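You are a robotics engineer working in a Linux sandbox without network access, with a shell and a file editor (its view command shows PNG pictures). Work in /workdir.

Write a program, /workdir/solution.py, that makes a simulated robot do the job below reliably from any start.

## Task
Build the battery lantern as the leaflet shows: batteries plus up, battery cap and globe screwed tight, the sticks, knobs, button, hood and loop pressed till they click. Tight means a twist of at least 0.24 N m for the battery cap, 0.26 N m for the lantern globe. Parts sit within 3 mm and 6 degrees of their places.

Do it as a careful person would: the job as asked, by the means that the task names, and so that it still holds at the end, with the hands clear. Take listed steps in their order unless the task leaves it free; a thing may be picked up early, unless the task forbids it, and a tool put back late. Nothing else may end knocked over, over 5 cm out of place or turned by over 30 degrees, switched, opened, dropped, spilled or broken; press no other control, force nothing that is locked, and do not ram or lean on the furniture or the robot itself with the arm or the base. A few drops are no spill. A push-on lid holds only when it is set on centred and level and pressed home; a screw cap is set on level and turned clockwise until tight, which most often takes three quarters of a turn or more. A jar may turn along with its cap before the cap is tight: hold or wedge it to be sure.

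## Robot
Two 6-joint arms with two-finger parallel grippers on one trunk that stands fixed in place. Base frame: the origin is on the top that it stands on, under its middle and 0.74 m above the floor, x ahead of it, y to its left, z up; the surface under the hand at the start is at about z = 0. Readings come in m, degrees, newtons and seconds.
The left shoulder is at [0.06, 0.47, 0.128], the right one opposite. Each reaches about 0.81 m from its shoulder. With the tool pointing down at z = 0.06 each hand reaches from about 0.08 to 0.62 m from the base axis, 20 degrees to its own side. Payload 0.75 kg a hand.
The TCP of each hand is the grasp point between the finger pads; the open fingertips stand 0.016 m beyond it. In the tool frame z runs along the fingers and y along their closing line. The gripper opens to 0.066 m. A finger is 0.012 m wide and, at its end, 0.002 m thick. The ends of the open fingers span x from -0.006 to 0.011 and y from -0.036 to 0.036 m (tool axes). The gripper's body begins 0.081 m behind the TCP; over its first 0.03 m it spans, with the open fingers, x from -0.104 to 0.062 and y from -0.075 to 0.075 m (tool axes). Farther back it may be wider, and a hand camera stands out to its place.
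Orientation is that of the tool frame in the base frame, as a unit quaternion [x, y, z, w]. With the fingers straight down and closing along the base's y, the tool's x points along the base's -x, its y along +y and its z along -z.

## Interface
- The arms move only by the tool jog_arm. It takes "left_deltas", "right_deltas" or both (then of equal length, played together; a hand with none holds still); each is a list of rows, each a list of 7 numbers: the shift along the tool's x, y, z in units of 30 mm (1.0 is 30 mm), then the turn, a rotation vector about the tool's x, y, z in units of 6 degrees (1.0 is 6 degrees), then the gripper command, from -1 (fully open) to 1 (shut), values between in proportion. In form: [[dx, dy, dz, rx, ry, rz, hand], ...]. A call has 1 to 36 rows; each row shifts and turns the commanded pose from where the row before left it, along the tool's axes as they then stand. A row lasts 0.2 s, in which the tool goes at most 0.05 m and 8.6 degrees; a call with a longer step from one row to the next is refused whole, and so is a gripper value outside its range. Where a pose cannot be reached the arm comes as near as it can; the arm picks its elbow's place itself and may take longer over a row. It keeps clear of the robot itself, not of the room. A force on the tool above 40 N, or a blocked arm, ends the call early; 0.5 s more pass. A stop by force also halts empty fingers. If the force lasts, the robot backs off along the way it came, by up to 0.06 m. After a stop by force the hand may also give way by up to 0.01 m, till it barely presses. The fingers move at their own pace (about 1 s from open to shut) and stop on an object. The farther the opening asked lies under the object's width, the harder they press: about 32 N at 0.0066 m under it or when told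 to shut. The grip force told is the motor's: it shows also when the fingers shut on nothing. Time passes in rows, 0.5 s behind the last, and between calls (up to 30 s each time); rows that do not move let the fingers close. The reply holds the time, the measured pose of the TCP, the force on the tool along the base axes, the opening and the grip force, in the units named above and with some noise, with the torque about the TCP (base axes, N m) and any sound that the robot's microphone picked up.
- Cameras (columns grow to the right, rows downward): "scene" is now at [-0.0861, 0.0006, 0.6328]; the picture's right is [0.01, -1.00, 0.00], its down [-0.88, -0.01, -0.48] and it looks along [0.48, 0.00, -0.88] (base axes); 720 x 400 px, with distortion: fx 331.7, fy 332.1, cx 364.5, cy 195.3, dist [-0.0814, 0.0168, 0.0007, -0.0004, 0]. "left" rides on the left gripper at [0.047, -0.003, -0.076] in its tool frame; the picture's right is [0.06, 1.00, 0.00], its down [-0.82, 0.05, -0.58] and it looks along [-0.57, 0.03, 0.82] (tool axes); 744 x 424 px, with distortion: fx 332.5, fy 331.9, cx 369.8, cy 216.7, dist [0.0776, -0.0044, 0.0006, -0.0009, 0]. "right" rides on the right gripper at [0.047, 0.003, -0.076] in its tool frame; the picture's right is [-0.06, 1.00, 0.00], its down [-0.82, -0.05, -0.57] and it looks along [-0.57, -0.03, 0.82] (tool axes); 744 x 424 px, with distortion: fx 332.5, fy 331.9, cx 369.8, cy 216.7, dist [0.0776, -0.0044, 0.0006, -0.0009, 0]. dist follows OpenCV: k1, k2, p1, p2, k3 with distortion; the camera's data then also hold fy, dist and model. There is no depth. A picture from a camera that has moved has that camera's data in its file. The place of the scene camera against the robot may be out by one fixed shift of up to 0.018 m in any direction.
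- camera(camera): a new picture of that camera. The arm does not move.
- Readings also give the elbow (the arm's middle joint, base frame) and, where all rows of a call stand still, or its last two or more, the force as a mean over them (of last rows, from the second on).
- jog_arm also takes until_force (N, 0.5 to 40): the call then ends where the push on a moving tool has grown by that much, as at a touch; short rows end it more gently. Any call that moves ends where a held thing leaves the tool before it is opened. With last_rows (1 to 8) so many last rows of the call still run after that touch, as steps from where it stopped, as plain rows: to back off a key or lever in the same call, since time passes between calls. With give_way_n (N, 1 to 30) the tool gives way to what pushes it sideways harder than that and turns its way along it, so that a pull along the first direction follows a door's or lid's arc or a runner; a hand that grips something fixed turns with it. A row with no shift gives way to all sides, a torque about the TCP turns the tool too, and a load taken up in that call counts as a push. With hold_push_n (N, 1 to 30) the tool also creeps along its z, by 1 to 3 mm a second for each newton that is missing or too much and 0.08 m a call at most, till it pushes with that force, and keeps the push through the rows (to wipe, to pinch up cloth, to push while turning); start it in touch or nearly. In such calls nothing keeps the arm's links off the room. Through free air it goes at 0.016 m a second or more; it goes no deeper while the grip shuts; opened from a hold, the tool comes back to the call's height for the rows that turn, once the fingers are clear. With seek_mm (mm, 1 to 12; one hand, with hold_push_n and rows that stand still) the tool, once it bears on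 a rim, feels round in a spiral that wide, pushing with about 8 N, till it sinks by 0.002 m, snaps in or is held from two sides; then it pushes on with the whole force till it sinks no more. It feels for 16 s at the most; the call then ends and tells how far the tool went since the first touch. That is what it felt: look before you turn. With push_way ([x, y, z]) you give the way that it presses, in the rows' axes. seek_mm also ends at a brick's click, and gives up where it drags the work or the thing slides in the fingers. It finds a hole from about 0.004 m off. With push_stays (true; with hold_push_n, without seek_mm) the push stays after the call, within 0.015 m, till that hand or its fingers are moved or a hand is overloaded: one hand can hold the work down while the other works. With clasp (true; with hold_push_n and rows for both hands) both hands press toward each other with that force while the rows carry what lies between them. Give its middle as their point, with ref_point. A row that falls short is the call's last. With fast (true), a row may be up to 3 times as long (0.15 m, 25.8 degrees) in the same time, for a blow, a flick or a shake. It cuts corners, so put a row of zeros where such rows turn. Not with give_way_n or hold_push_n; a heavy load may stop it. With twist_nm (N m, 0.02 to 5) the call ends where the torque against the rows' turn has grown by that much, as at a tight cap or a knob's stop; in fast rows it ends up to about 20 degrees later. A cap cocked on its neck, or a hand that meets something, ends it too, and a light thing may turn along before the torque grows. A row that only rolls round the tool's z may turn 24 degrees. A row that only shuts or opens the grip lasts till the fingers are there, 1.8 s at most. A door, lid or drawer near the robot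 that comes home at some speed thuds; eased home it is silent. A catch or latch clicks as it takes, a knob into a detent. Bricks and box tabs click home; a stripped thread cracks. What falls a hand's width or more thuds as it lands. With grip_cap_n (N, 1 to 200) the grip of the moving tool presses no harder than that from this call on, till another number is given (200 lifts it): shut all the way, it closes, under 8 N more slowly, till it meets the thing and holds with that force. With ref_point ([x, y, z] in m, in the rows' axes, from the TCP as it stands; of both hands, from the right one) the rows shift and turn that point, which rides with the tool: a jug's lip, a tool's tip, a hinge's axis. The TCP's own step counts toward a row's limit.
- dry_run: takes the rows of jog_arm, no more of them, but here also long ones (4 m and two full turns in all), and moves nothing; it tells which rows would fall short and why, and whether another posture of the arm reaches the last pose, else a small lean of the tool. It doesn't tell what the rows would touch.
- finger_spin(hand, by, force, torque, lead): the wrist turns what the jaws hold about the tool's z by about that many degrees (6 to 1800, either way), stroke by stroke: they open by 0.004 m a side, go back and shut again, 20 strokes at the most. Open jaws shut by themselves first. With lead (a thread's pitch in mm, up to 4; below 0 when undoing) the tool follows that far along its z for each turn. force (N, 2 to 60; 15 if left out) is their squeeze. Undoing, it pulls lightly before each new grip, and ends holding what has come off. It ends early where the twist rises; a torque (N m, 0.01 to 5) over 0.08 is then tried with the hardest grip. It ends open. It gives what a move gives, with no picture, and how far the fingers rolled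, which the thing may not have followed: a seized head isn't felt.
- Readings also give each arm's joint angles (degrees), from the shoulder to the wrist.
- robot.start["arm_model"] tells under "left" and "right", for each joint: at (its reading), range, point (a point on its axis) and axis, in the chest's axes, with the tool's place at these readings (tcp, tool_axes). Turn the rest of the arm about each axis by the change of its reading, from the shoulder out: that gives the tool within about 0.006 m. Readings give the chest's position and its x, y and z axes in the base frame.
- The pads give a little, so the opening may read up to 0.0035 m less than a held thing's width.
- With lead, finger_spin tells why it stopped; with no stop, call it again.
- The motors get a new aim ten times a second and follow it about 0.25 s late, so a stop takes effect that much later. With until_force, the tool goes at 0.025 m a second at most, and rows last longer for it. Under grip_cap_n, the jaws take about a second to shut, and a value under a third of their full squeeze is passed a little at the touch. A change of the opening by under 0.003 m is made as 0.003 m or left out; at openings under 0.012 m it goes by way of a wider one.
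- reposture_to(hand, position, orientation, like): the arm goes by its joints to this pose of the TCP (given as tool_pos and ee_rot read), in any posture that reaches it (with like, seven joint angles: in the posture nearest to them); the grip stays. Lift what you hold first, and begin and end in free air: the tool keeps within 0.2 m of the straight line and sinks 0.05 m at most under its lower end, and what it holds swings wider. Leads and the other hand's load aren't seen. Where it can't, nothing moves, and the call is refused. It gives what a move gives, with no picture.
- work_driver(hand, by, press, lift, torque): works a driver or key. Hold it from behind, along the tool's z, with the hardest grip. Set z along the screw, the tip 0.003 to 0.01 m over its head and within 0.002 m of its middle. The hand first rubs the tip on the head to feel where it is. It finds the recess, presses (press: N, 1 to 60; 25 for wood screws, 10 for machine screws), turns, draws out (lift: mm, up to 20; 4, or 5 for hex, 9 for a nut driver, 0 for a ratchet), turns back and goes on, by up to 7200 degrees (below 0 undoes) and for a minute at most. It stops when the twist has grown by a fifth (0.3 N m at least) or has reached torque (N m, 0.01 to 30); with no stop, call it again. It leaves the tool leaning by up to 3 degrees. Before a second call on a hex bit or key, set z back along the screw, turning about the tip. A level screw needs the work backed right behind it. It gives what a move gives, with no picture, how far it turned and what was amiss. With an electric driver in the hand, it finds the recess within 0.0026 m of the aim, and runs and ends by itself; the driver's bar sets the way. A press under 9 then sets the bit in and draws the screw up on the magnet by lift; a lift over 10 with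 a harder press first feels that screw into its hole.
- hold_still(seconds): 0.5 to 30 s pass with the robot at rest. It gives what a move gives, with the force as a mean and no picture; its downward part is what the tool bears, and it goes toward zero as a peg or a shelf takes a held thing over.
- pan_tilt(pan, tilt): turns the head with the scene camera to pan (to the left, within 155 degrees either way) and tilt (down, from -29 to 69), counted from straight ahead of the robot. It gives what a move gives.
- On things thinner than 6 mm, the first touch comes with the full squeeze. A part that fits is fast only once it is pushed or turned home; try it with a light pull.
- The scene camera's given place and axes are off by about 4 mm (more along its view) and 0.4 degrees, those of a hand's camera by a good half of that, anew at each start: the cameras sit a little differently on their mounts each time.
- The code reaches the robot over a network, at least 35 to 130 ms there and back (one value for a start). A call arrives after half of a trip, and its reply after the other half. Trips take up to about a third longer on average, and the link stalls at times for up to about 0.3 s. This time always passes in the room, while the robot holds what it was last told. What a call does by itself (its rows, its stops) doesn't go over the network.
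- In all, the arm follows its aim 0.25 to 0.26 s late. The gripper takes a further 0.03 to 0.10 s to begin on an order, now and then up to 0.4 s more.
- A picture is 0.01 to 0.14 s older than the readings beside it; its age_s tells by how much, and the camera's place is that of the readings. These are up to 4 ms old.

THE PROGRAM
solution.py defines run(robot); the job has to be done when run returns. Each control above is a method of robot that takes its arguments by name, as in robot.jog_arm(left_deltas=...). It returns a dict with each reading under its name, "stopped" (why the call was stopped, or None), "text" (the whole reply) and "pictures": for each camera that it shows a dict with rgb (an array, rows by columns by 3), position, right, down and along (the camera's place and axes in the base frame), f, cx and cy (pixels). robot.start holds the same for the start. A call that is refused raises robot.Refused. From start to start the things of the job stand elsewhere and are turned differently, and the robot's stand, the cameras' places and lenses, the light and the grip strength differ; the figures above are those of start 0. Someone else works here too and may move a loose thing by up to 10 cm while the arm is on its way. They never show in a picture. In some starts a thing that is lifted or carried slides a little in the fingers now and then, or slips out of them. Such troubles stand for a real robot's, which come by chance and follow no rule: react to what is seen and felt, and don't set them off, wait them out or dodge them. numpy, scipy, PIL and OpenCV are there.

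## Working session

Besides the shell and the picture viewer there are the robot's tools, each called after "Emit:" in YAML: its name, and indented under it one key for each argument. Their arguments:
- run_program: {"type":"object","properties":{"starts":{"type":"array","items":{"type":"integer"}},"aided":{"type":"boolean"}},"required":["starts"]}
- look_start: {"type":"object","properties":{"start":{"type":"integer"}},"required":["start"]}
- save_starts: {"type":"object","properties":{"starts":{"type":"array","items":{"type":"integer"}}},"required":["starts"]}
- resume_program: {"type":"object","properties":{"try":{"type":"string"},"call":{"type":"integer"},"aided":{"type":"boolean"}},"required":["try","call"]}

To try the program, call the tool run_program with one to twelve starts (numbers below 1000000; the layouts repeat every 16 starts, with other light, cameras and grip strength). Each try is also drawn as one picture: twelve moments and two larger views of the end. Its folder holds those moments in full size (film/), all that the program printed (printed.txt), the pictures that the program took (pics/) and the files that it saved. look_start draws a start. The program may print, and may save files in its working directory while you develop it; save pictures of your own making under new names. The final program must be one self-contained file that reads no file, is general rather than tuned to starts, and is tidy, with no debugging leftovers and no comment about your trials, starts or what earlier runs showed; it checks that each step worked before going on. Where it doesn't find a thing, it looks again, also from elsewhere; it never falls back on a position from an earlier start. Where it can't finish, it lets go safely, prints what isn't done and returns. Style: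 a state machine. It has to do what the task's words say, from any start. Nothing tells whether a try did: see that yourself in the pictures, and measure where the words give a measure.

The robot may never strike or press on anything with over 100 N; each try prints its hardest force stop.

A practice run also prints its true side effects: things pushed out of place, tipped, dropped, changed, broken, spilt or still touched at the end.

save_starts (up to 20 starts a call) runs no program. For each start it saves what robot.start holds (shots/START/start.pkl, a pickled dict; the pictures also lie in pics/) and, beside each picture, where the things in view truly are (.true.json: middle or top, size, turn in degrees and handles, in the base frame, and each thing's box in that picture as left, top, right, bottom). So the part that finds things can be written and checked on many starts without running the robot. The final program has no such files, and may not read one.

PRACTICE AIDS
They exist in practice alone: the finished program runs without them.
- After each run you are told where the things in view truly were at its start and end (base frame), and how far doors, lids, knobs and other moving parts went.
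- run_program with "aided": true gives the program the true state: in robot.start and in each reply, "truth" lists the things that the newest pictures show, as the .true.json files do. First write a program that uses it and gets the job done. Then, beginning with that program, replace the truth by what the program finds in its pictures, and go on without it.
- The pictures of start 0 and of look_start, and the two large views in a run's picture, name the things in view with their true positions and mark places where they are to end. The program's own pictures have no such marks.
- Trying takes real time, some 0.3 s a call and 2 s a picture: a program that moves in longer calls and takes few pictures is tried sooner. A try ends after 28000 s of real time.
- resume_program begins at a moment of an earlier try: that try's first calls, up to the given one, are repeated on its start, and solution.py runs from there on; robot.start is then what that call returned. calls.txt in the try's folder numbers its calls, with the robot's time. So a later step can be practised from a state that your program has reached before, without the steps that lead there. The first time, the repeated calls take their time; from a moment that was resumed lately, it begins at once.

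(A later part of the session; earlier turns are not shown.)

View /workdir/runs/056_start125/film.png

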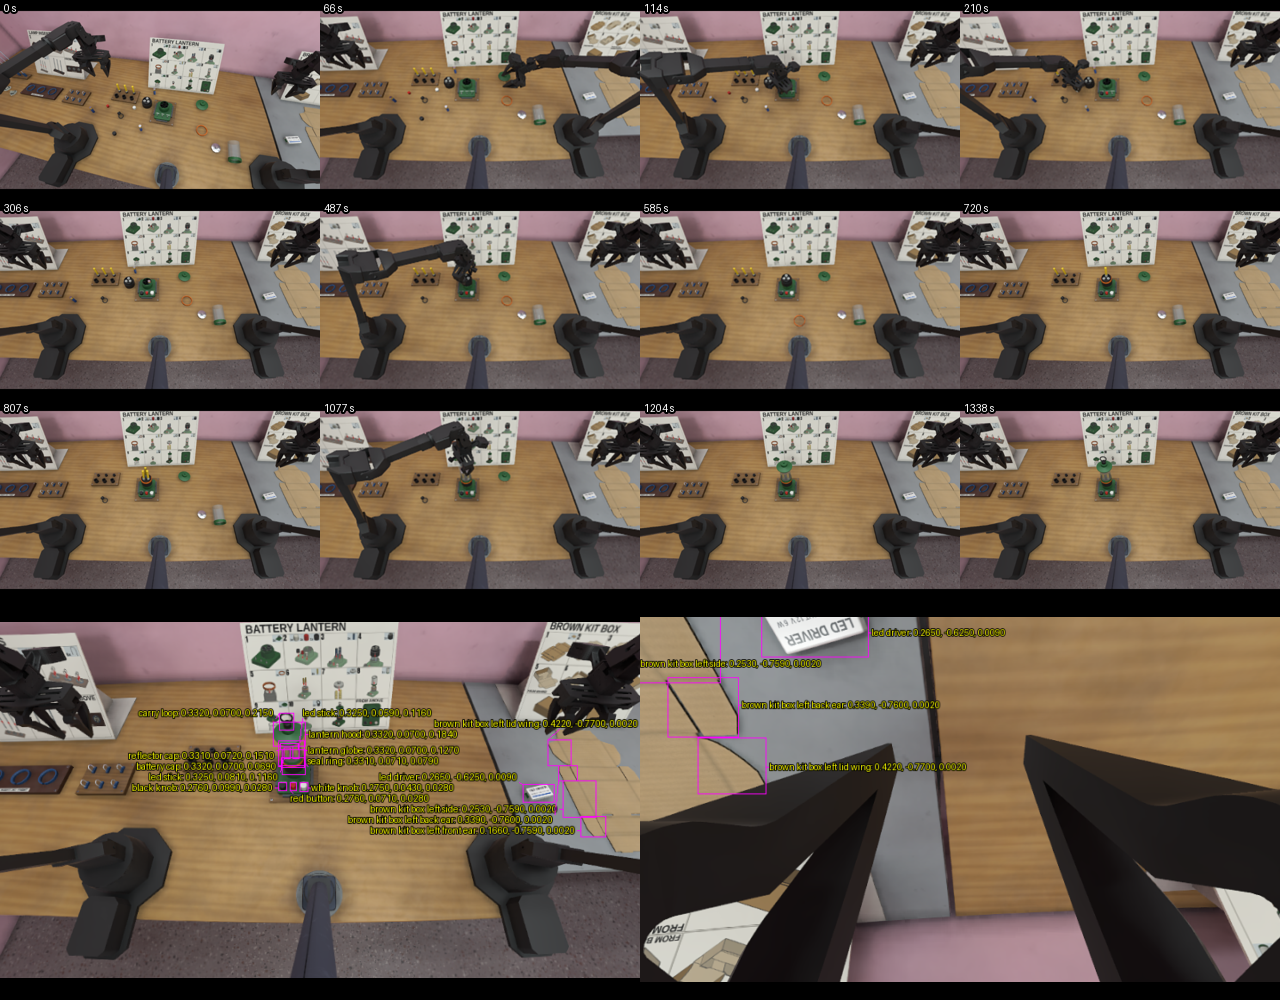

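Emit:
run_program:
  starts: [127,128,129,130,131,132,133,134,135,136,137,138]

```text
start 127: the program ran to its end; ended at 1369 s after 829 calls; force stops 0; side effects: none; picture: runs/057_start127/film.png
truly, at the start (base frame, m): battery middle [0.518, 0.289, 0.025], turned -83.0 degrees; battery middle [0.27, 0.167, 0.025], turned 61.0 degrees; battery middle [0.124, 0.339, 0.025], turned 88.0 degrees; seal ring middle [0.404, -0.456, 0.004], turned -130.0 degrees; reflector cap middle [0.172, -0.064, 0.01], turned -16.0 degrees; battery cap middle [0.21, -0.347, 0.023], turned -165.0 degrees; led stick middle [0.407, 0.268, 0.044], turned -90.0 degrees; led stick middle [0.407, 0.22, 0.044], turned -90.0 degrees; led stick middle [0.407, 0.172, 0.044], turned -90.0 degrees; lantern globe middle [0.349, -0.151, 0.028], turned 144.0 degrees; lantern hood middle [0.273, -0.471, 0.019], turned 61.0 degrees; carry loop middle [0.187, 0.324, 0.006], turned 112.0 degrees; black knob middle [0.29, 0.117, 0.008], turned -96.0 degrees; red button middle [0.336, 0.077, 0.008], turned -101.0 degrees; white knob middle [0.457, 0.362, 0.008], turned -87.0 degrees; lantern foot middle [0.315, -0.03, 0.03], turned -90.0 degrees
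truly, at the end (base frame, m): seal ring middle [0.331, -0.029, 0.079], turned -96.0 degrees; reflector cap middle [0.333, -0.032, 0.151], turned 19.0 degrees; battery cap middle [0.331, -0.03, 0.069], turned -141.0 degrees; led stick middle [0.319, -0.032, 0.116], turned 37.0 degrees; led stick middle [0.336, -0.018, 0.116], turned -99.0 degrees; lantern globe middle [0.331, -0.03, 0.127], turned 47.0 degrees; lantern hood middle [0.331, -0.03, 0.184], turned 122.0 degrees; carry loop middle [0.331, -0.03, 0.215], turned 90.0 degrees; black knob middle [0.275, -0.002, 0.028], turned -86.0 degrees; red button middle [0.275, -0.03, 0.028], turned -142.0 degrees; white knob middle [0.276, -0.058, 0.028], turned -129.0 degrees; led driver middle [0.265, -0.725, 0.009], turned -78.0 degrees; insert leaflet middle [0.564, 0.77, 0.133], turned -90.0 degrees; brown kit box left back ear middle [0.338, -0.86, 0.002], turned to 0.0 degrees (shut 90.0, open 0.0); brown kit box left side middle [0.253, -0.859, 0.002], turned to -0.0 degrees (shut 90.0, open 0.0); brown kit box left front ear middle [0.166, -0.86, 0.002], turned to -0.0 degrees (shut 90.0, open 0.0)
truly, parts that move: brown kit box left back ear turns from 90 (shut) to 0 (open) degrees: 0 at the start, 0 to 0 on the way, 0 at the end; brown kit box left side turns from 90 (shut) to 0 (open) degrees: -0 at the start, -0 to -0 on the way, -0 at the end; brown kit box left front ear turns from 90 (shut) to 0 (open) degrees: -0 at the start, -0 to -0 on the way, -0 at the end
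The lantern is built.

start 128: the program ran to its end; ended at 1566 s after 966 calls; force stops 0; side effects: none; picture: runs/057_start128/film.png
truly, at the start (base frame, m): battery middle [0.265, 0.136, 0.025], turned -92.0 degrees; battery middle [0.117, 0.061, 0.025], turned 13.0 degrees; battery middle [0.287, 0.203, 0.025], turned -106.0 degrees; seal ring middle [0.407, -0.18, 0.004], turned -34.0 degrees; reflector cap middle [0.273, -0.155, 0.01], turned -167.0 degrees; battery cap middle [0.121, -0.089, 0.023], turned -106.0 degrees; led stick middle [0.407, 0.268, 0.044], turned -90.0 degrees; led stick middle [0.407, 0.22, 0.044], turned -90.0 degrees; led stick middle [0.407, 0.172, 0.044], turned -90.0 degrees; lantern globe middle [0.189, 0.02, 0.028], turned -8.0 degrees; lantern hood middle [0.329, -0.369, 0.019], turned 7.0 degrees; carry loop middle [0.088, 0.31, 0.006], turned 2.0 degrees; black knob middle [0.153, 0.135, 0.008], turned 168.0 degrees; red button middle [0.344, 0.369, 0.008], turned -72.0 degrees; white knob middle [0.334, 0.102, 0.008], turned 27.0 degrees; lantern foot middle [0.315, -0.03, 0.03], turned -90.0 degrees
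truly, at the end (base frame, m): seal ring middle [0.331, -0.03, 0.079], turned 109.0 degrees; reflector cap middle [0.329, -0.029, 0.151], turned -63.0 degrees; battery cap middle [0.331, -0.03, 0.069], turned -158.0 degrees; led stick middle [0.336, -0.042, 0.116], turned -105.0 degrees; led stick middle [0.319, -0.028, 0.116], turned -63.0 degrees; lantern globe middle [0.331, -0.03, 0.127], turned 28.0 degrees; lantern hood middle [0.331, -0.03, 0.184], turned 48.0 degrees; carry loop middle [0.331, -0.03, 0.215], turned -90.0 degrees; black knob middle [0.276, -0.001, 0.028], turned -172.0 degrees; red button middle [0.275, -0.029, 0.028], turned -141.0 degrees; white knob middle [0.275, -0.057, 0.028], turned 16.0 degrees; led driver middle [0.265, -0.725, 0.009], turned -78.0 degrees; insert leaflet middle [0.564, 0.77, 0.133], turned -90.0 degrees; brown kit box left back ear middle [0.338, -0.86, 0.002], turned to 0.0 degrees (shut 90.0, open 0.0); brown kit box left side middle [0.253, -0.859, 0.002], turned to -0.0 degrees (shut 90.0, open 0.0); brown kit box left front ear middle [0.166, -0.86, 0.002], turned to -0.0 degrees (shut 90.0, open 0.0)
truly, parts that move: brown kit box left back ear turns from 90 (shut) to 0 (open) degrees: 0 at the start, 0 to 0 on the way, 0 at the end; brown kit box left side turns from 90 (shut) to 0 (open) degrees: -0 at the start, -0 to -0 on the way, -0 at the end; brown kit box left front ear turns from 90 (shut) to 0 (open) degrees: -0 at the start, -0 to -0 on the way, -0 at the end
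Setback in examine: the seal ring is not in its seat
The lantern is built.

start 129: the program ran to its end; ended at 1391 s after 813 calls; force stops 0; side effects: none; picture: runs/057_start129/film.png
truly, at the start (base frame, m): battery middle [0.38, 0.312, 0.025], turned -100.0 degrees; battery middle [0.175, 0.073, 0.025], turned -27.0 degrees; battery middle [0.336, 0.098, 0.025], turned 93.0 degrees; seal ring middle [0.033, -0.105, 0.004], turned 62.0 degrees; reflector cap middle [-0.001, -0.215, 0.01], turned -52.0 degrees; battery cap middle [0.331, -0.12, 0.023], turned -119.0 degrees; led stick middle [0.307, 0.268, 0.044], turned -90.0 degrees; led stick middle [0.307, 0.22, 0.044], turned -90.0 degrees; led stick middle [0.307, 0.172, 0.044], turned -90.0 degrees; lantern globe middle [0.237, -0.23, 0.028], turned -124.0 degrees; lantern hood middle [0.415, -0.4, 0.019], turned 1.0 degrees; carry loop middle [0.13, -0.109, 0.007], turned 76.0 degrees; black knob middle [0.379, 0.194, 0.008], turned 101.0 degrees; red button middle [0.074, 0.039, 0.008], turned -100.0 degrees; white knob middle [0.028, 0.181, 0.008], turned 66.0 degrees; lantern leaflet middle [0.5, -0.06, 0.133], turned -87.0 degrees
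truly, at the end (base frame, m): seal ring middle [0.231, -0.031, 0.079], turned -31.0 degrees; reflector cap middle [0.231, -0.03, 0.151], turned -93.0 degrees; battery cap middle [0.231, -0.03, 0.069], turned -101.0 degrees; led stick middle [0.227, -0.019, 0.116], turned -121.0 degrees; led stick middle [0.223, -0.04, 0.116], turned -176.0 degrees; led stick middle [0.243, -0.033, 0.116], turned -110.0 degrees; lantern globe middle [0.231, -0.03, 0.127], turned -121.0 degrees; lantern hood middle [0.231, -0.03, 0.184], turned 60.0 degrees; carry loop middle [0.231, -0.03, 0.215], turned 90.0 degrees; black knob middle [0.176, -0.001, 0.028], turned -121.0 degrees; red button middle [0.175, -0.029, 0.028], turned -21.0 degrees; white knob middle [0.175, -0.057, 0.028], turned 93.0 degrees; led driver middle [0.165, -0.725, 0.009], turned -78.0 degrees; insert leaflet middle [0.464, 0.77, 0.133], turned -90.0 degrees; brown kit box left back ear middle [0.238, -0.86, 0.002], turned to 0.0 degrees (shut 90.0, open 0.0); brown kit box left lid wing middle [0.322, -0.87, 0.002], turned to 0.0 degrees (shut 90.0, open 0.0)
truly, parts that move: brown kit box left back ear turns from 90 (shut) to 0 (open) degrees: 0 at the start, 0 to 0 on the way, 0 at the end; brown kit box left lid wing turns from 90 (shut) to 0 (open) degrees: 0 at the start, 0 to 0 on the way, 0 at the end
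The lantern is built.

start 130: the program ran to its end; ended at 1386 s after 854 calls; force stops 0; side effects: none; picture: runs/057_start130/film.png
truly, at the start (base frame, m): battery middle [0.431, -0.002, 0.025], turned -158.0 degrees; battery middle [0.185, 0.472, 0.025], turned -85.0 degrees; battery middle [0.486, 0.402, 0.025], turned -110.0 degrees; seal ring middle [0.226, -0.34, 0.004], turned -12.0 degrees; reflector cap middle [0.421, -0.085, 0.01], turned 141.0 degrees; battery cap middle [0.304, -0.086, 0.023], turned -176.0 degrees; led stick middle [0.407, 0.368, 0.044], turned -90.0 degrees; led stick middle [0.407, 0.32, 0.044], turned -90.0 degrees; led stick middle [0.407, 0.272, 0.044], turned -90.0 degrees; lantern globe middle [0.197, 0.077, 0.028], turned -36.0 degrees; lantern hood middle [0.286, -0.212, 0.019], turned -141.0 degrees; carry loop middle [0.305, 0.202, 0.006], turned 148.0 degrees; black knob middle [0.245, 0.194, 0.008], turned 170.0 degrees; red button middle [0.583, 0.32, 0.008], turned -27.0 degrees; white knob middle [0.295, 0.334, 0.008], turned 87.0 degrees; lantern foot middle [0.315, 0.07, 0.03], turned -90.0 degrees
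truly, at the end (base frame, m): seal ring middle [0.331, 0.07, 0.079], turned 13.0 degrees; reflector cap middle [0.33, 0.071, 0.151], turned -129.0 degrees; battery cap middle [0.331, 0.07, 0.069], turned -72.0 degrees; led stick middle [0.322, 0.078, 0.116], turned -115.0 degrees; led stick middle [0.329, 0.058, 0.116], turned -121.0 degrees; lantern globe middle [0.331, 0.07, 0.127], turned -171.0 degrees; lantern hood middle [0.331, 0.07, 0.184], turned -91.0 degrees; carry loop middle [0.331, 0.07, 0.215], turned 90.0 degrees; black knob middle [0.276, 0.099, 0.028], turned 179.0 degrees; red button middle [0.275, 0.071, 0.028], turned 171.0 degrees; white knob middle [0.274, 0.043, 0.028], turned 56.0 degrees; led driver middle [0.265, -0.625, 0.009], turned -78.0 degrees; brown kit box left back ear middle [0.339, -0.76, 0.002], turned to 0.0 degrees (shut 90.0, open 0.0); brown kit box left side middle [0.253, -0.759, 0.002], turned to -0.0 degrees (shut 90.0, open 0.0); brown kit box left front ear middle [0.166, -0.759, 0.002], turned to -0.0 degrees (shut 90.0, open 0.0); brown kit box left lid wing middle [0.422, -0.77, 0.002], turned to 0.0 degrees (shut 90.0, open 0.0)
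truly, parts that move: brown kit box left side turns from 90 (shut) to 0 (open) degrees: -0 at the start, -0 to -0 on the way, -0 at the end; brown kit box left back ear turns from 90 (shut) to 0 (open) degrees: 0 at the start, 0 to 0 on the way, 0 at the end; brown kit box left front ear turns from 90 (shut) to 0 (open) degrees: -0 at the start, -0 to -0 on the way, -0 at the end; brown kit box left lid wing turns from 90 (shut) to 0 (open) degrees: 0 at the start, 0 to 0 on the way, 0 at the end
The lantern is built.

start 131: the program ran to its end; ended at 1326 s after 836 calls; force stops 0; side effects: none; picture: runs/057_start131/film.png
truly, at the start (base frame, m): battery middle [0.211, -0.121, 0.025], turned 112.0 degrees; battery middle [0.203, 0.161, 0.025], turned -57.0 degrees; battery middle [0.18, 0.126, 0.025], turned -45.0 degrees; seal ring middle [0.157, -0.268, 0.004], turned 179.0 degrees; reflector cap middle [0.333, -0.32, 0.01], turned -92.0 degrees; battery cap middle [0.279, 0.113, 0.023], turned -100.0 degrees; led stick middle [0.407, 0.268, 0.044], turned -90.0 degrees; led stick middle [0.407, 0.22, 0.044], turned -90.0 degrees; led stick middle [0.407, 0.172, 0.044], turned -90.0 degrees; lantern globe middle [0.129, 0.01, 0.028], turned 143.0 degrees; lantern hood middle [0.186, -0.362, 0.019], turned -26.0 degrees; carry loop middle [0.457, 0.081, 0.006], turned -43.0 degrees; black knob middle [0.198, 0.262, 0.008], turned 126.0 degrees; red button middle [0.394, -0.179, 0.008], turned -95.0 degrees; white knob middle [0.537, 0.236, 0.008], turned -122.0 degrees; lantern foot middle [0.315, -0.03, 0.03], turned -90.0 degrees
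truly, at the end (base frame, m): seal ring middle [0.33, -0.03, 0.079], turned 159.0 degrees; reflector cap middle [0.329, -0.029, 0.151], turned -67.0 degrees; battery cap middle [0.331, -0.03, 0.069], turned -101.0 degrees; led stick middle [0.322, -0.039, 0.116], turned -125.0 degrees; led stick middle [0.327, -0.018, 0.116], turned -102.0 degrees; lantern globe middle [0.331, -0.03, 0.127], turned -41.0 degrees; lantern hood middle [0.331, -0.03, 0.184], turned -126.0 degrees; carry loop middle [0.331, -0.03, 0.215], turned 90.0 degrees; black knob middle [0.275, -0.001, 0.028], turned 135.0 degrees; red button middle [0.275, -0.029, 0.028], turned -46.0 degrees; white knob middle [0.274, -0.057, 0.028], turned -153.0 degrees; led driver middle [0.265, -0.725, 0.009], turned -78.0 degrees; insert leaflet middle [0.564, 0.77, 0.133], turned -90.0 degrees; brown kit box left back ear middle [0.338, -0.86, 0.002], turned to 0.0 degrees (shut 90.0, open 0.0); brown kit box left side middle [0.253, -0.859, 0.002], turned to -0.0 degrees (shut 90.0, open 0.0); brown kit box left front ear middle [0.166, -0.86, 0.002], turned to -0.0 degrees (shut 90.0, open 0.0)
truly, parts that move: brown kit box left back ear turns from 90 (shut) to 0 (open) degrees: 0 at the start, 0 to 0 on the way, 0 at the end; brown kit box left side turns from 90 (shut) to 0 (open) degrees: -0 at the start, -0 to -0 on the way, -0 at the end; brown kit box left front ear turns from 90 (shut) to 0 (open) degrees: -0 at the start, -0 to -0 on the way, -0 at the end
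The lantern is built.

start 132: the program ran to its end; ended at 1230 s after 774 calls; force stops 0; side effects: none; picture: runs/057_start132/film.png
truly, at the start (base frame, m): battery middle [0.425, 0.004, 0.025], turned 154.0 degrees; battery middle [0.214, 0.175, 0.025], turned 141.0 degrees; battery middle [0.107, 0.301, 0.025], turned -54.0 degrees; seal ring middle [0.167, -0.038, 0.004], turned -1.0 degrees; reflector cap middle [0.087, -0.092, 0.01], turned -16.0 degrees; battery cap middle [0.471, -0.248, 0.023], turned 72.0 degrees; led stick middle [0.407, 0.368, 0.044], turned -90.0 degrees; led stick middle [0.407, 0.32, 0.044], turned -90.0 degrees; led stick middle [0.407, 0.272, 0.044], turned -90.0 degrees; lantern globe middle [0.33, -0.24, 0.028], turned -153.0 degrees; lantern hood middle [0.091, -0.31, 0.019], turned -141.0 degrees; carry loop middle [0.503, 0.296, 0.006], turned 135.0 degrees; black knob middle [0.263, 0.235, 0.008], turned 108.0 degrees; red button middle [0.444, 0.18, 0.008], turned 175.0 degrees; white knob middle [0.429, 0.114, 0.008], turned 143.0 degrees; lantern foot middle [0.315, 0.07, 0.03], turned -90.0 degrees
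truly, at the end (base frame, m): seal ring middle [0.331, 0.069, 0.079], turned 13.0 degrees; reflector cap middle [0.331, 0.069, 0.151], turned 93.0 degrees; battery cap middle [0.331, 0.07, 0.069], turned 99.0 degrees; led stick middle [0.335, 0.081, 0.116], turned 176.0 degrees; led stick middle [0.319, 0.068, 0.116], turned -94.0 degrees; led stick middle [0.339, 0.06, 0.116], turned -113.0 degrees; lantern globe middle [0.331, 0.07, 0.127], turned -60.0 degrees; lantern hood middle [0.331, 0.07, 0.184], turned -122.0 degrees; carry loop middle [0.331, 0.07, 0.215], turned 90.0 degrees; black knob middle [0.275, 0.099, 0.028], turned 110.0 degrees; red button middle [0.275, 0.071, 0.028], turned -137.0 degrees; white knob middle [0.274, 0.043, 0.028], turned 122.0 degrees; wire loop middle [0.289, 0.579, 0.024], turned -90.0 degrees; wire loop middle [0.289, 0.626, 0.024], turned -90.0 degrees; wire loop middle [0.341, 0.624, 0.024], turned -90.0 degrees; led driver middle [0.265, -0.625, 0.009], turned -78.0 degrees
truly, parts that move: brown kit box left back ear turns from 90 (shut) to 0 (open) degrees: 0 at the start, 0 to 0 on the way, 0 at the end; brown kit box left side turns from 90 (shut) to 0 (open) degrees: -0 at the start, -0 to -0 on the way, -0 at the end
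Setback in aim: stopped in row 10 (left hand): the held thing left the tool; the commanded pose is now the measured one
The lantern is built.

start 133: the program ran to its end; ended at 1388 s after 835 calls; force stops 0; side effects: none; picture: runs/057_start133/film.png
truly, at the start (base frame, m): battery middle [0.415, 0.051, 0.025], turned 173.0 degrees; battery middle [0.48, 0.325, 0.025], turned 12.0 degrees; battery middle [0.415, 0.285, 0.007], turned -90.0 degrees; seal ring middle [0.262, -0.261, 0.004], turned 144.0 degrees; reflector cap middle [0.111, -0.337, 0.01], turned 63.0 degrees; battery cap middle [0.104, -0.02, 0.023], turned 133.0 degrees; led stick middle [0.357, 0.318, 0.044], turned -90.0 degrees; led stick middle [0.357, 0.27, 0.044], turned -90.0 degrees; led stick middle [0.357, 0.222, 0.044], turned -90.0 degrees; lantern globe middle [0.342, -0.124, 0.028], turned 67.0 degrees; lantern hood middle [0.107, -0.118, 0.019], turned 93.0 degrees; carry loop middle [0.223, 0.358, 0.006], turned -4.0 degrees; black knob middle [0.249, 0.27, 0.008], turned -12.0 degrees; red button middle [0.142, 0.081, 0.008], turned 125.0 degrees; white knob middle [0.143, 0.287, 0.008], turned 96.0 degrees; lantern foot middle [0.265, 0.02, 0.03], turned -90.0 degrees
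truly, at the end (base frame, m): seal ring middle [0.281, 0.02, 0.079], turned -135.0 degrees; reflector cap middle [0.281, 0.022, 0.151], turned -158.0 degrees; battery cap middle [0.281, 0.02, 0.069], turned 129.0 degrees; led stick middle [0.279, 0.032, 0.116], turned -141.0 degrees; led stick middle [0.271, 0.012, 0.116], turned -53.0 degrees; lantern globe middle [0.281, 0.02, 0.127], turned -139.0 degrees; lantern hood middle [0.281, 0.02, 0.184], turned 124.0 degrees; carry loop middle [0.281, 0.02, 0.215], turned 90.0 degrees; black knob middle [0.226, 0.049, 0.028], turned -12.0 degrees; red button middle [0.225, 0.021, 0.028], turned 115.0 degrees; white knob middle [0.225, -0.007, 0.028], turned 96.0 degrees; led driver middle [0.215, -0.675, 0.009], turned -78.0 degrees; brown kit box left back ear middle [0.289, -0.81, 0.002], turned to 0.0 degrees (shut 90.0, open 0.0); brown kit box left side middle [0.203, -0.809, 0.002], turned to -0.0 degrees (shut 90.0, open 0.0); brown kit box left lid wing middle [0.372, -0.82, 0.002], turned to 0.0 degrees (shut 90.0, open 0.0); insert leaflet middle [0.514, 0.82, 0.133], turned -90.0 degrees
truly, parts that move: brown kit box left back ear turns from 90 (shut) to 0 (open) degrees: 0 at the start, 0 to 0 on the way, 0 at the end; brown kit box left side turns from 90 (shut) to 0 (open) degrees: -0 at the start, -0 to -0 on the way, -0 at the end; brown kit box left lid wing turns from 90 (shut) to 0 (open) degrees: 0 at the start, 0 to 0 on the way, 0 at the end
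Setback in plan: no way to take the battery
Setback in plan: no way to take the battery
The lantern is built.

start 134: the program ran to its end; ended at 1237 s after 769 calls; force stops 0; side effects: none; picture: runs/057_start134/film.png
truly, at the start (base frame, m): battery middle [0.114, 0.017, 0.025], turned 125.0 degrees; battery middle [0.278, 0.043, 0.025], turned 4.0 degrees; battery middle [0.45, -0.005, 0.025], turned 128.0 degrees; seal ring middle [0.192, -0.185, 0.004], turned -62.0 degrees; reflector cap middle [0.351, -0.436, 0.01], turned -102.0 degrees; battery cap middle [0.331, -0.273, 0.023], turned 177.0 degrees; led stick middle [0.407, 0.168, 0.044], turned -90.0 degrees; led stick middle [0.407, 0.12, 0.044], turned -90.0 degrees; led stick middle [0.407, 0.072, 0.044], turned -90.0 degrees; lantern globe middle [0.383, -0.542, 0.028], turned 177.0 degrees; lantern hood middle [0.245, -0.494, 0.019], turned -28.0 degrees; carry loop middle [0.166, 0.208, 0.006], turned -89.0 degrees; black knob middle [0.206, 0.253, 0.008], turned -74.0 degrees; red button middle [0.239, -0.003, 0.008], turned -84.0 degrees; white knob middle [0.14, -0.063, 0.008], turned 57.0 degrees; lantern foot middle [0.315, -0.13, 0.03], turned -90.0 degrees
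truly, at the end (base frame, m): seal ring middle [0.33, -0.13, 0.079], turned -93.0 degrees; reflector cap middle [0.331, -0.129, 0.151], turned -23.0 degrees; battery cap middle [0.331, -0.13, 0.069], turned -171.0 degrees; led stick middle [0.333, -0.142, 0.116], turned -38.0 degrees; led stick middle [0.319, -0.126, 0.116], turned 69.0 degrees; lantern globe middle [0.331, -0.13, 0.127], turned 31.0 degrees; lantern hood middle [0.331, -0.13, 0.184], turned 33.0 degrees; carry loop middle [0.331, -0.13, 0.215], turned 89.0 degrees; black knob middle [0.275, -0.101, 0.028], turned 126.0 degrees; red button middle [0.275, -0.129, 0.028], turned -62.0 degrees; white knob middle [0.274, -0.157, 0.028], turned 38.0 degrees; insert leaflet middle [0.564, 0.67, 0.133], turned -90.0 degrees; led driver middle [0.265, -0.825, 0.009], turned -78.0 degrees
The lantern is built.

start 135: the program ran to its end; ended at 1333 s after 825 calls; force stops 0; side effects: none; picture: runs/057_start135/film.png
truly, at the start (base frame, m): battery middle [0.266, 0.138, 0.025], turned -102.0 degrees; battery middle [0.352, 0.244, 0.035], turned 170.0 degrees; battery middle [0.111, 0.326, 0.025], turned -148.0 degrees; seal ring middle [0.172, -0.343, 0.004], turned 39.0 degrees; reflector cap middle [0.279, -0.266, 0.01], turned 47.0 degrees; battery cap middle [0.157, -0.07, 0.023], turned -116.0 degrees; led stick middle [0.407, 0.268, 0.044], turned -90.0 degrees; led stick middle [0.407, 0.22, 0.044], turned -90.0 degrees; led stick middle [0.407, 0.172, 0.044], turned -90.0 degrees; lantern globe middle [0.433, -0.116, 0.028], turned -138.0 degrees; lantern hood middle [0.433, -0.273, 0.019], turned -95.0 degrees; carry loop middle [0.192, 0.051, 0.006],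 turned -70.0 degrees; black knob middle [0.255, 0.051, 0.008], turned -100.0 degrees; red button middle [0.461, -0.015, 0.008], turned 76.0 degrees; white knob middle [0.127, 0.021, 0.008], turned -123.0 degrees; lantern foot middle [0.315, -0.03, 0.03], turned -90.0 degrees
truly, at the end (base frame, m): seal ring middle [0.331, -0.031, 0.079], turned 65.0 degrees; reflector cap middle [0.331, -0.03, 0.151], turned 25.0 degrees; battery cap middle [0.331, -0.031, 0.069], turned -126.0 degrees; led stick middle [0.32, -0.036, 0.116], turned -96.0 degrees; led stick middle [0.341, -0.038, 0.116], turned -109.0 degrees; led stick middle [0.333, -0.018, 0.116], turned -102.0 degrees; lantern globe middle [0.331, -0.031, 0.127], turned 114.0 degrees; lantern hood middle [0.331, -0.031, 0.184], turned -64.0 degrees; carry loop middle [0.331, -0.031, 0.215], turned -89.0 degrees; black knob middle [0.276, -0.002, 0.028], turned -81.0 degrees; red button middle [0.275, -0.03, 0.028], turned 85.0 degrees; white knob middle [0.275, -0.058, 0.028], turned -93.0 degrees; led driver middle [0.265, -0.725, 0.009], turned -78.0 degrees; insert leaflet middle [0.564, 0.77, 0.133], turned -90.0 degrees; brown kit box left back ear middle [0.338, -0.86, 0.002], turned to 0.0 degrees (shut 90.0, open 0.0); brown kit box left side middle [0.253, -0.859, 0.002], turned to -0.0 degrees (shut 90.0, open 0.0)
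truly, parts that move: brown kit box left back ear turns from 90 (shut) to 0 (open) degrees: 0 at the start, 0 to 0 on the way, 0 at the end; brown kit box left side turns from 90 (shut) to 0 (open) degrees: -0 at the start, -0 to -0 on the way, -0 at the end
Setback in aim: stopped in row 5 (left hand): the held thing left the tool; the commanded pose is now the measured one
Setback in approach: the seal ring is no longer there
The lantern is built.

start 136: the program ran to its end; ended at 1615 s after 908 calls; force stops 0; side effects: none; picture: runs/057_start136/film.png
truly, at the start (base frame, m): battery middle [0.254, 0.237, 0.025], turned -97.0 degrees; battery middle [0.159, 0.209, 0.025], turned 98.0 degrees; battery middle [0.385, 0.115, 0.025], turned 136.0 degrees; seal ring middle [0.215, -0.119, 0.004], turned -20.0 degrees; reflector cap middle [0.118, -0.202, 0.01], turned 97.0 degrees; battery cap middle [0.099, -0.032, 0.023], turned 11.0 degrees; led stick middle [0.357, 0.318, 0.044], turned -90.0 degrees; led stick middle [0.357, 0.27, 0.044], turned -90.0 degrees; led stick middle [0.357, 0.222, 0.044], turned -90.0 degrees; lantern globe middle [0.108, 0.112, 0.028], turned -40.0 degrees; lantern hood middle [0.368, -0.199, 0.019], turned 52.0 degrees; carry loop middle [0.293, 0.14, 0.006], turned -157.0 degrees; black knob middle [0.161, 0.275, 0.008], turned 44.0 degrees; red button middle [0.239, 0.104, 0.008], turned 64.0 degrees; white knob middle [0.17, 0.381, 0.008], turned 47.0 degrees; wire loop middle [0.239, 0.576, 0.024], turned -90.0 degrees
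truly, at the end (base frame, m): seal ring middle [0.281, 0.02, 0.079], turned -7.0 degrees; reflector cap middle [0.281, 0.021, 0.151], turned 41.0 degrees; battery cap middle [0.281, 0.02, 0.069], turned 10.0 degrees; led stick middle [0.279, 0.032, 0.116], turned -141.0 degrees; led stick middle [0.272, 0.012, 0.116], turned -56.0 degrees; lantern globe middle [0.281, 0.02, 0.127], turned 161.0 degrees; lantern hood middle [0.281, 0.02, 0.184], turned 72.0 degrees; carry loop middle [0.281, 0.02, 0.215], turned 91.0 degrees; black knob middle [0.226, 0.049, 0.028], turned 55.0 degrees; red button middle [0.225, 0.021, 0.028], turned 42.0 degrees; white knob middle [0.225, -0.007, 0.028], turned 45.0 degrees; wire loop middle [0.239, 0.529, 0.024], turned -90.0 degrees; wire loop middle [0.239, 0.576, 0.024], turned -90.0 degrees; wire loop middle [0.291, 0.621, 0.024], turned -90.0 degrees; wire loop middle [0.239, 0.621, 0.024], turned -90.0 degrees; led driver middle [0.215, -0.675, 0.009], turned -78.0 degrees
truly, parts that move: brown kit box left back ear turns from 90 (shut) to 0 (open) degrees: 0 at the start, 0 to 0 on the way, 0 at the end; brown kit box left side turns from 90 (shut) to 0 (open) degrees: -0 at the start, -0 to -0 on the way, -0 at the end
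Setback in aim: stopped in row 16 (left hand): the held thing left the tool; the commanded pose is now the measured one
Setback in examine: the battery is not in its seat
Setback in take: the fingers missed the battery
Setback in take: the fingers missed the battery
Setback in take: the fingers missed the battery
Setback in aim: stopped in row 9 (right hand): the held thing left the tool; the commanded pose is now the measured one
The lantern is built.

start 137: the program ran to its end; ended at 1340 s after 465 calls; force stops 0; side effects: none; picture: runs/057_start137/film.png
truly, at the start (base frame, m): battery middle [0.362, 0.103, 0.007], turned -90.0 degrees; battery middle [0.226, -0.056, 0.025], turned 70.0 degrees; battery middle [0.398, 0.138, 0.025], turned -82.0 degrees; seal ring middle [0.052, -0.201, 0.004], turned -58.0 degrees; reflector cap middle [0.236, -0.617, 0.01], turned -26.0 degrees; battery cap middle [0.164, -0.029, 0.023], turned -11.0 degrees; led stick middle [0.307, 0.118, 0.044], turned -90.0 degrees; led stick middle [0.307, 0.07, 0.044], turned -90.0 degrees; led stick middle [0.307, 0.022, 0.044], turned -90.0 degrees; lantern globe middle [0.246, -0.318, 0.028], turned 120.0 degrees; lantern hood middle [0.277, -0.463, 0.019], turned -71.0 degrees; carry loop middle [0.248, 0.217, 0.006], turned 58.0 degrees; black knob middle [0.341, -0.139, 0.008], turned -55.0 degrees; red button middle [0.348, -0.222, 0.008], turned 163.0 degrees; white knob middle [0.222, 0.112, 0.008], turned -180.0 degrees; lantern leaflet middle [0.523, -0.19, 0.133], turned -92.0 degrees
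truly, at the end (base frame, m): battery middle [0.643, 0.127, 0.007], turned 180.0 degrees; battery middle [0.247, -0.18, 0.045], turned 120.0 degrees; battery middle [0.224, -0.168, 0.045], turned -122.0 degrees; seal ring middle [0.052, -0.201, 0.004], turned -58.0 degrees; reflector cap middle [0.236, -0.617, 0.01], turned -26.0 degrees; battery cap middle [0.164, -0.029, 0.023], turned -11.0 degrees; led stick middle [0.277, 0.132, 0.019], turned 67.0 degrees; led stick middle [0.307, 0.07, 0.044], turned -90.0 degrees; led stick middle [0.307, 0.022, 0.044], turned -90.0 degrees; lantern globe middle [0.246, -0.318, 0.028], turned 120.0 degrees; lantern hood middle [0.277, -0.463, 0.019], turned -71.0 degrees; carry loop middle [0.248, 0.217, 0.006], turned 58.0 degrees; black knob middle [0.176, -0.152, 0.028], turned -45.0 degrees; red button middle [0.176, -0.18, 0.028], turned -147.0 degrees; white knob middle [0.175, -0.208, 0.028], turned 91.0 degrees; insert leaflet middle [0.464, 0.62, 0.133], turned -90.0 degrees
Setback in put_down: stopped in row 6 (left hand): the held thing left the tool; the commanded pose is now the measured one
Setback in plan: no way to take the battery
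Setback in plan: no way to take the battery
Setback in plan: no way to take the battery
Setback in plan: no way to take the battery
Setback in plan: no way to take the battery
Setback in plan: no way to take the battery
Setback in plan: no way to take the battery
Setback in plan: no way to take the battery
Setback in plan: no way to take the battery
Not done: battery, battery cap, seal ring, led stick, reflector cap, globe, hood, carry loop

start 138: the program ran to its end; ended at 1407 s after 855 calls; force stops 0; side effects: none; picture: runs/057_start138/film.png
truly, at the start (base frame, m): battery middle [0.305, 0.268, 0.025], turned 59.0 degrees; battery middle [0.452, 0.312, 0.025], turned -142.0 degrees; battery middle [0.314, 0.099, 0.025], turned 112.0 degrees; seal ring middle [0.333, -0.279, 0.004], turned 21.0 degrees; reflector cap middle [0.418, -0.177, 0.01], turned 34.0 degrees; battery cap middle [0.11, 0.024, 0.023], turned 130.0 degrees; led stick middle [0.407, 0.268, 0.044], turned -90.0 degrees; led stick middle [0.407, 0.22, 0.044], turned -90.0 degrees; led stick middle [0.407, 0.172, 0.044], turned -90.0 degrees; lantern globe middle [0.297, -0.163, 0.028], turned 139.0 degrees; lantern hood middle [0.143, -0.231, 0.019], turned 11.0 degrees; carry loop middle [0.341, 0.047, 0.008], turned 69.0 degrees; black knob middle [0.45, 0.19, 0.008], turned -66.0 degrees; red button middle [0.232, 0.126, 0.008], turned -123.0 degrees; white knob middle [0.463, 0.068, 0.008], turned 8.0 degrees; lantern foot middle [0.315, -0.03, 0.03], turned -90.0 degrees
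truly, at the end (base frame, m): seal ring middle [0.331, -0.03, 0.079], turned 29.0 degrees; reflector cap middle [0.331, -0.03, 0.151], turned 44.0 degrees; battery cap middle [0.331, -0.03, 0.069], turned 95.0 degrees; led stick middle [0.319, -0.031, 0.116], turned -135.0 degrees; led stick middle [0.336, -0.019, 0.116], turned -99.0 degrees; lantern globe middle [0.331, -0.03, 0.127], turned -168.0 degrees; lantern hood middle [0.331, -0.03, 0.184], turned 2.0 degrees; carry loop middle [0.331, -0.03, 0.215], turned 91.0 degrees; black knob middle [0.276, -0.001, 0.028], turned 64.0 degrees; red button middle [0.275, -0.029, 0.028], turned -146.0 degrees; white knob middle [0.275, -0.057, 0.028], turned -25.0 degrees; led driver middle [0.265, -0.725, 0.009], turned -78.0 degrees; insert leaflet middle [0.564, 0.77, 0.133], turned -90.0 degrees; brown kit box left back ear middle [0.338, -0.86, 0.002], turned to 0.0 degrees (shut 90.0, open 0.0); brown kit box left side middle [0.253, -0.859, 0.002], turned to -0.0 degrees (shut 90.0, open 0.0); brown kit box left front ear middle [0.166, -0.86, 0.002], turned to -0.0 degrees (shut 90.0, open 0.0)
truly, parts that move: brown kit box left side turns from 90 (shut) to 0 (open) degrees: -0 at the start, -0 to -0 on the way, -0 at the end; brown kit box left back ear turns from 90 (shut) to 0 (open) degrees: 0 at the start, 0 to 0 on the way, 0 at the end; brown kit box left lid wing turns from 90 (shut) to 0 (open) degrees: 0 at the start, 0 to 0 on the way, 0 at the end; brown kit box left front ear turns from 90 (shut) to 0 (open) degrees: -0 at the start, -0 to -0 on the way, -0 at the end
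Setback in approach: the red button is no longer there
The lantern is built.
```

View /workdir/runs/057_start137/film.png

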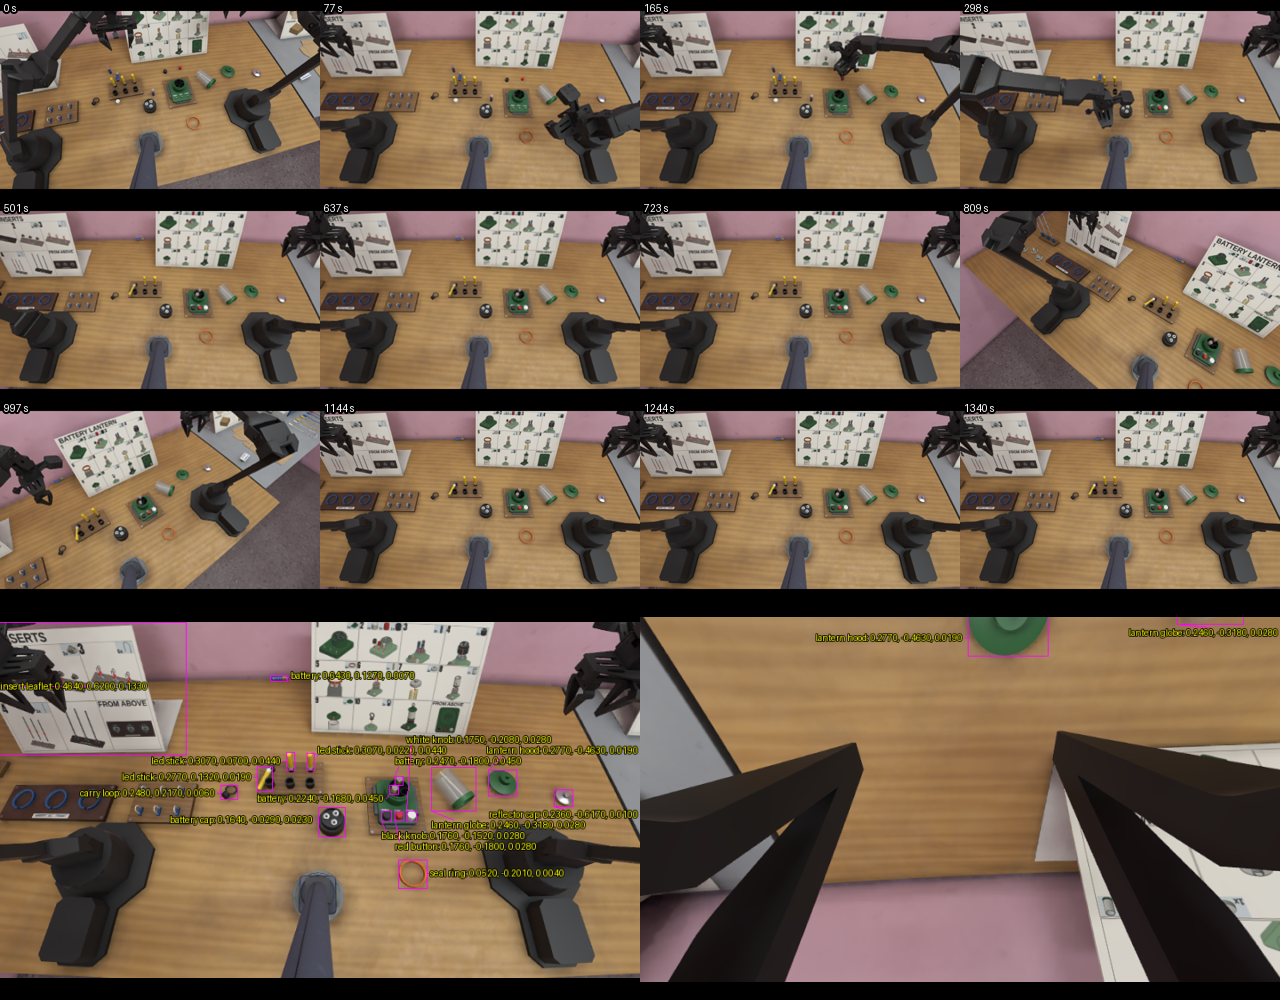

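```bash
cd /workdir && cp solution.py bak/final_057.py && mkdir -p bak/s40 && cp src/*.py bak/s40/ && cat t43.py && ls runs/057_start137/pics | wc -l && ls runs/057_start137/pics | grep png | tr '\n' ' ' | cut -c1-4000 && sed -n 1,5p runs/057_start137/calls.txt
```

```text
from ck import *
run=sys.argv[1]; a,b=int(sys.argv[2]),int(sys.argv[3])
L=[l.split() for l in open(f'runs/{run}/calls.txt')]
cs=[int(l[0]) for l in L if l[-1]=='camera' and a<=int(l[0])<=b]; print(cs)
pics(run,cs,cols=int(sys.argv[4]) if len(sys.argv)>4 else 3,scale=float(sys.argv[5]) if len(sys.argv)>5 else 0.55)
224
000_left.png 000_right.png 000_scene.png 007_scene.png 008_scene.png 011_left.png 014_left.png 016_left.png 019_left.png 021_left.png 024_left.png 027_left.png 033_right.png 036_right.png 039_right.png 041_right.png 044_right.png 047_right.png 049_right.png 052_scene.png 056_right.png 060_right.png 068_right.png 071_right.png 092_right.png 095_scene.png 098_right.png 104_right.png 112_right.png 115_right.png 136_right.png 139_scene.png 143_right.png 148_right.png 159_right.png 162_right.png 183_right.png 185_scene.png 188_left.png 192_left.png 199_left.png 211_scene.png 214_right.png 220_right.png 229_right.png 233_right.png 270_right.png 272_scene.png 275_right.png 279_right.png 286_right.png 290_right.png 309_right.png 311_scene.png 314_left.png 319_left.png 326_left.png 332_scene.png 335_left.png 339_left.png 341_scene.png 344_left.png 347_left.png 350_scene.png 353_left.png 357_left.png 359_scene.png 362_left.png 365_left.png 368_scene.png 371_left.png 374_left.png 377_scene.png 380_left.png 383_left.png 386_scene.png 388_scene.png 390_scene.png 393_left.png 397_left.png 400_left.png 403_scene.png 405_scene.png 407_scene.png 410_left.png 413_left.png 418_right.png 421_right.png 424_scene.png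 426_scene.png 428_scene.png 431_left.png 434_left.png 438_left.png 441_left.png 445_left.png 451_scene.png 454_left.png 458_scene.png 461_left.png 466_scene.png 469_left.png 474_scene.png 477_left.png 481_scene.png 484_left.png 490_scene.png 493_left.png 498_scene.png 501_left.png 505_scene.png 508_left.png 
1 2.5 s jog_arm
2 5.0 s jog_arm
3 6.2 s jog_arm
4 7.8 s jog_arm
5 9.0 s pan_tilt
```

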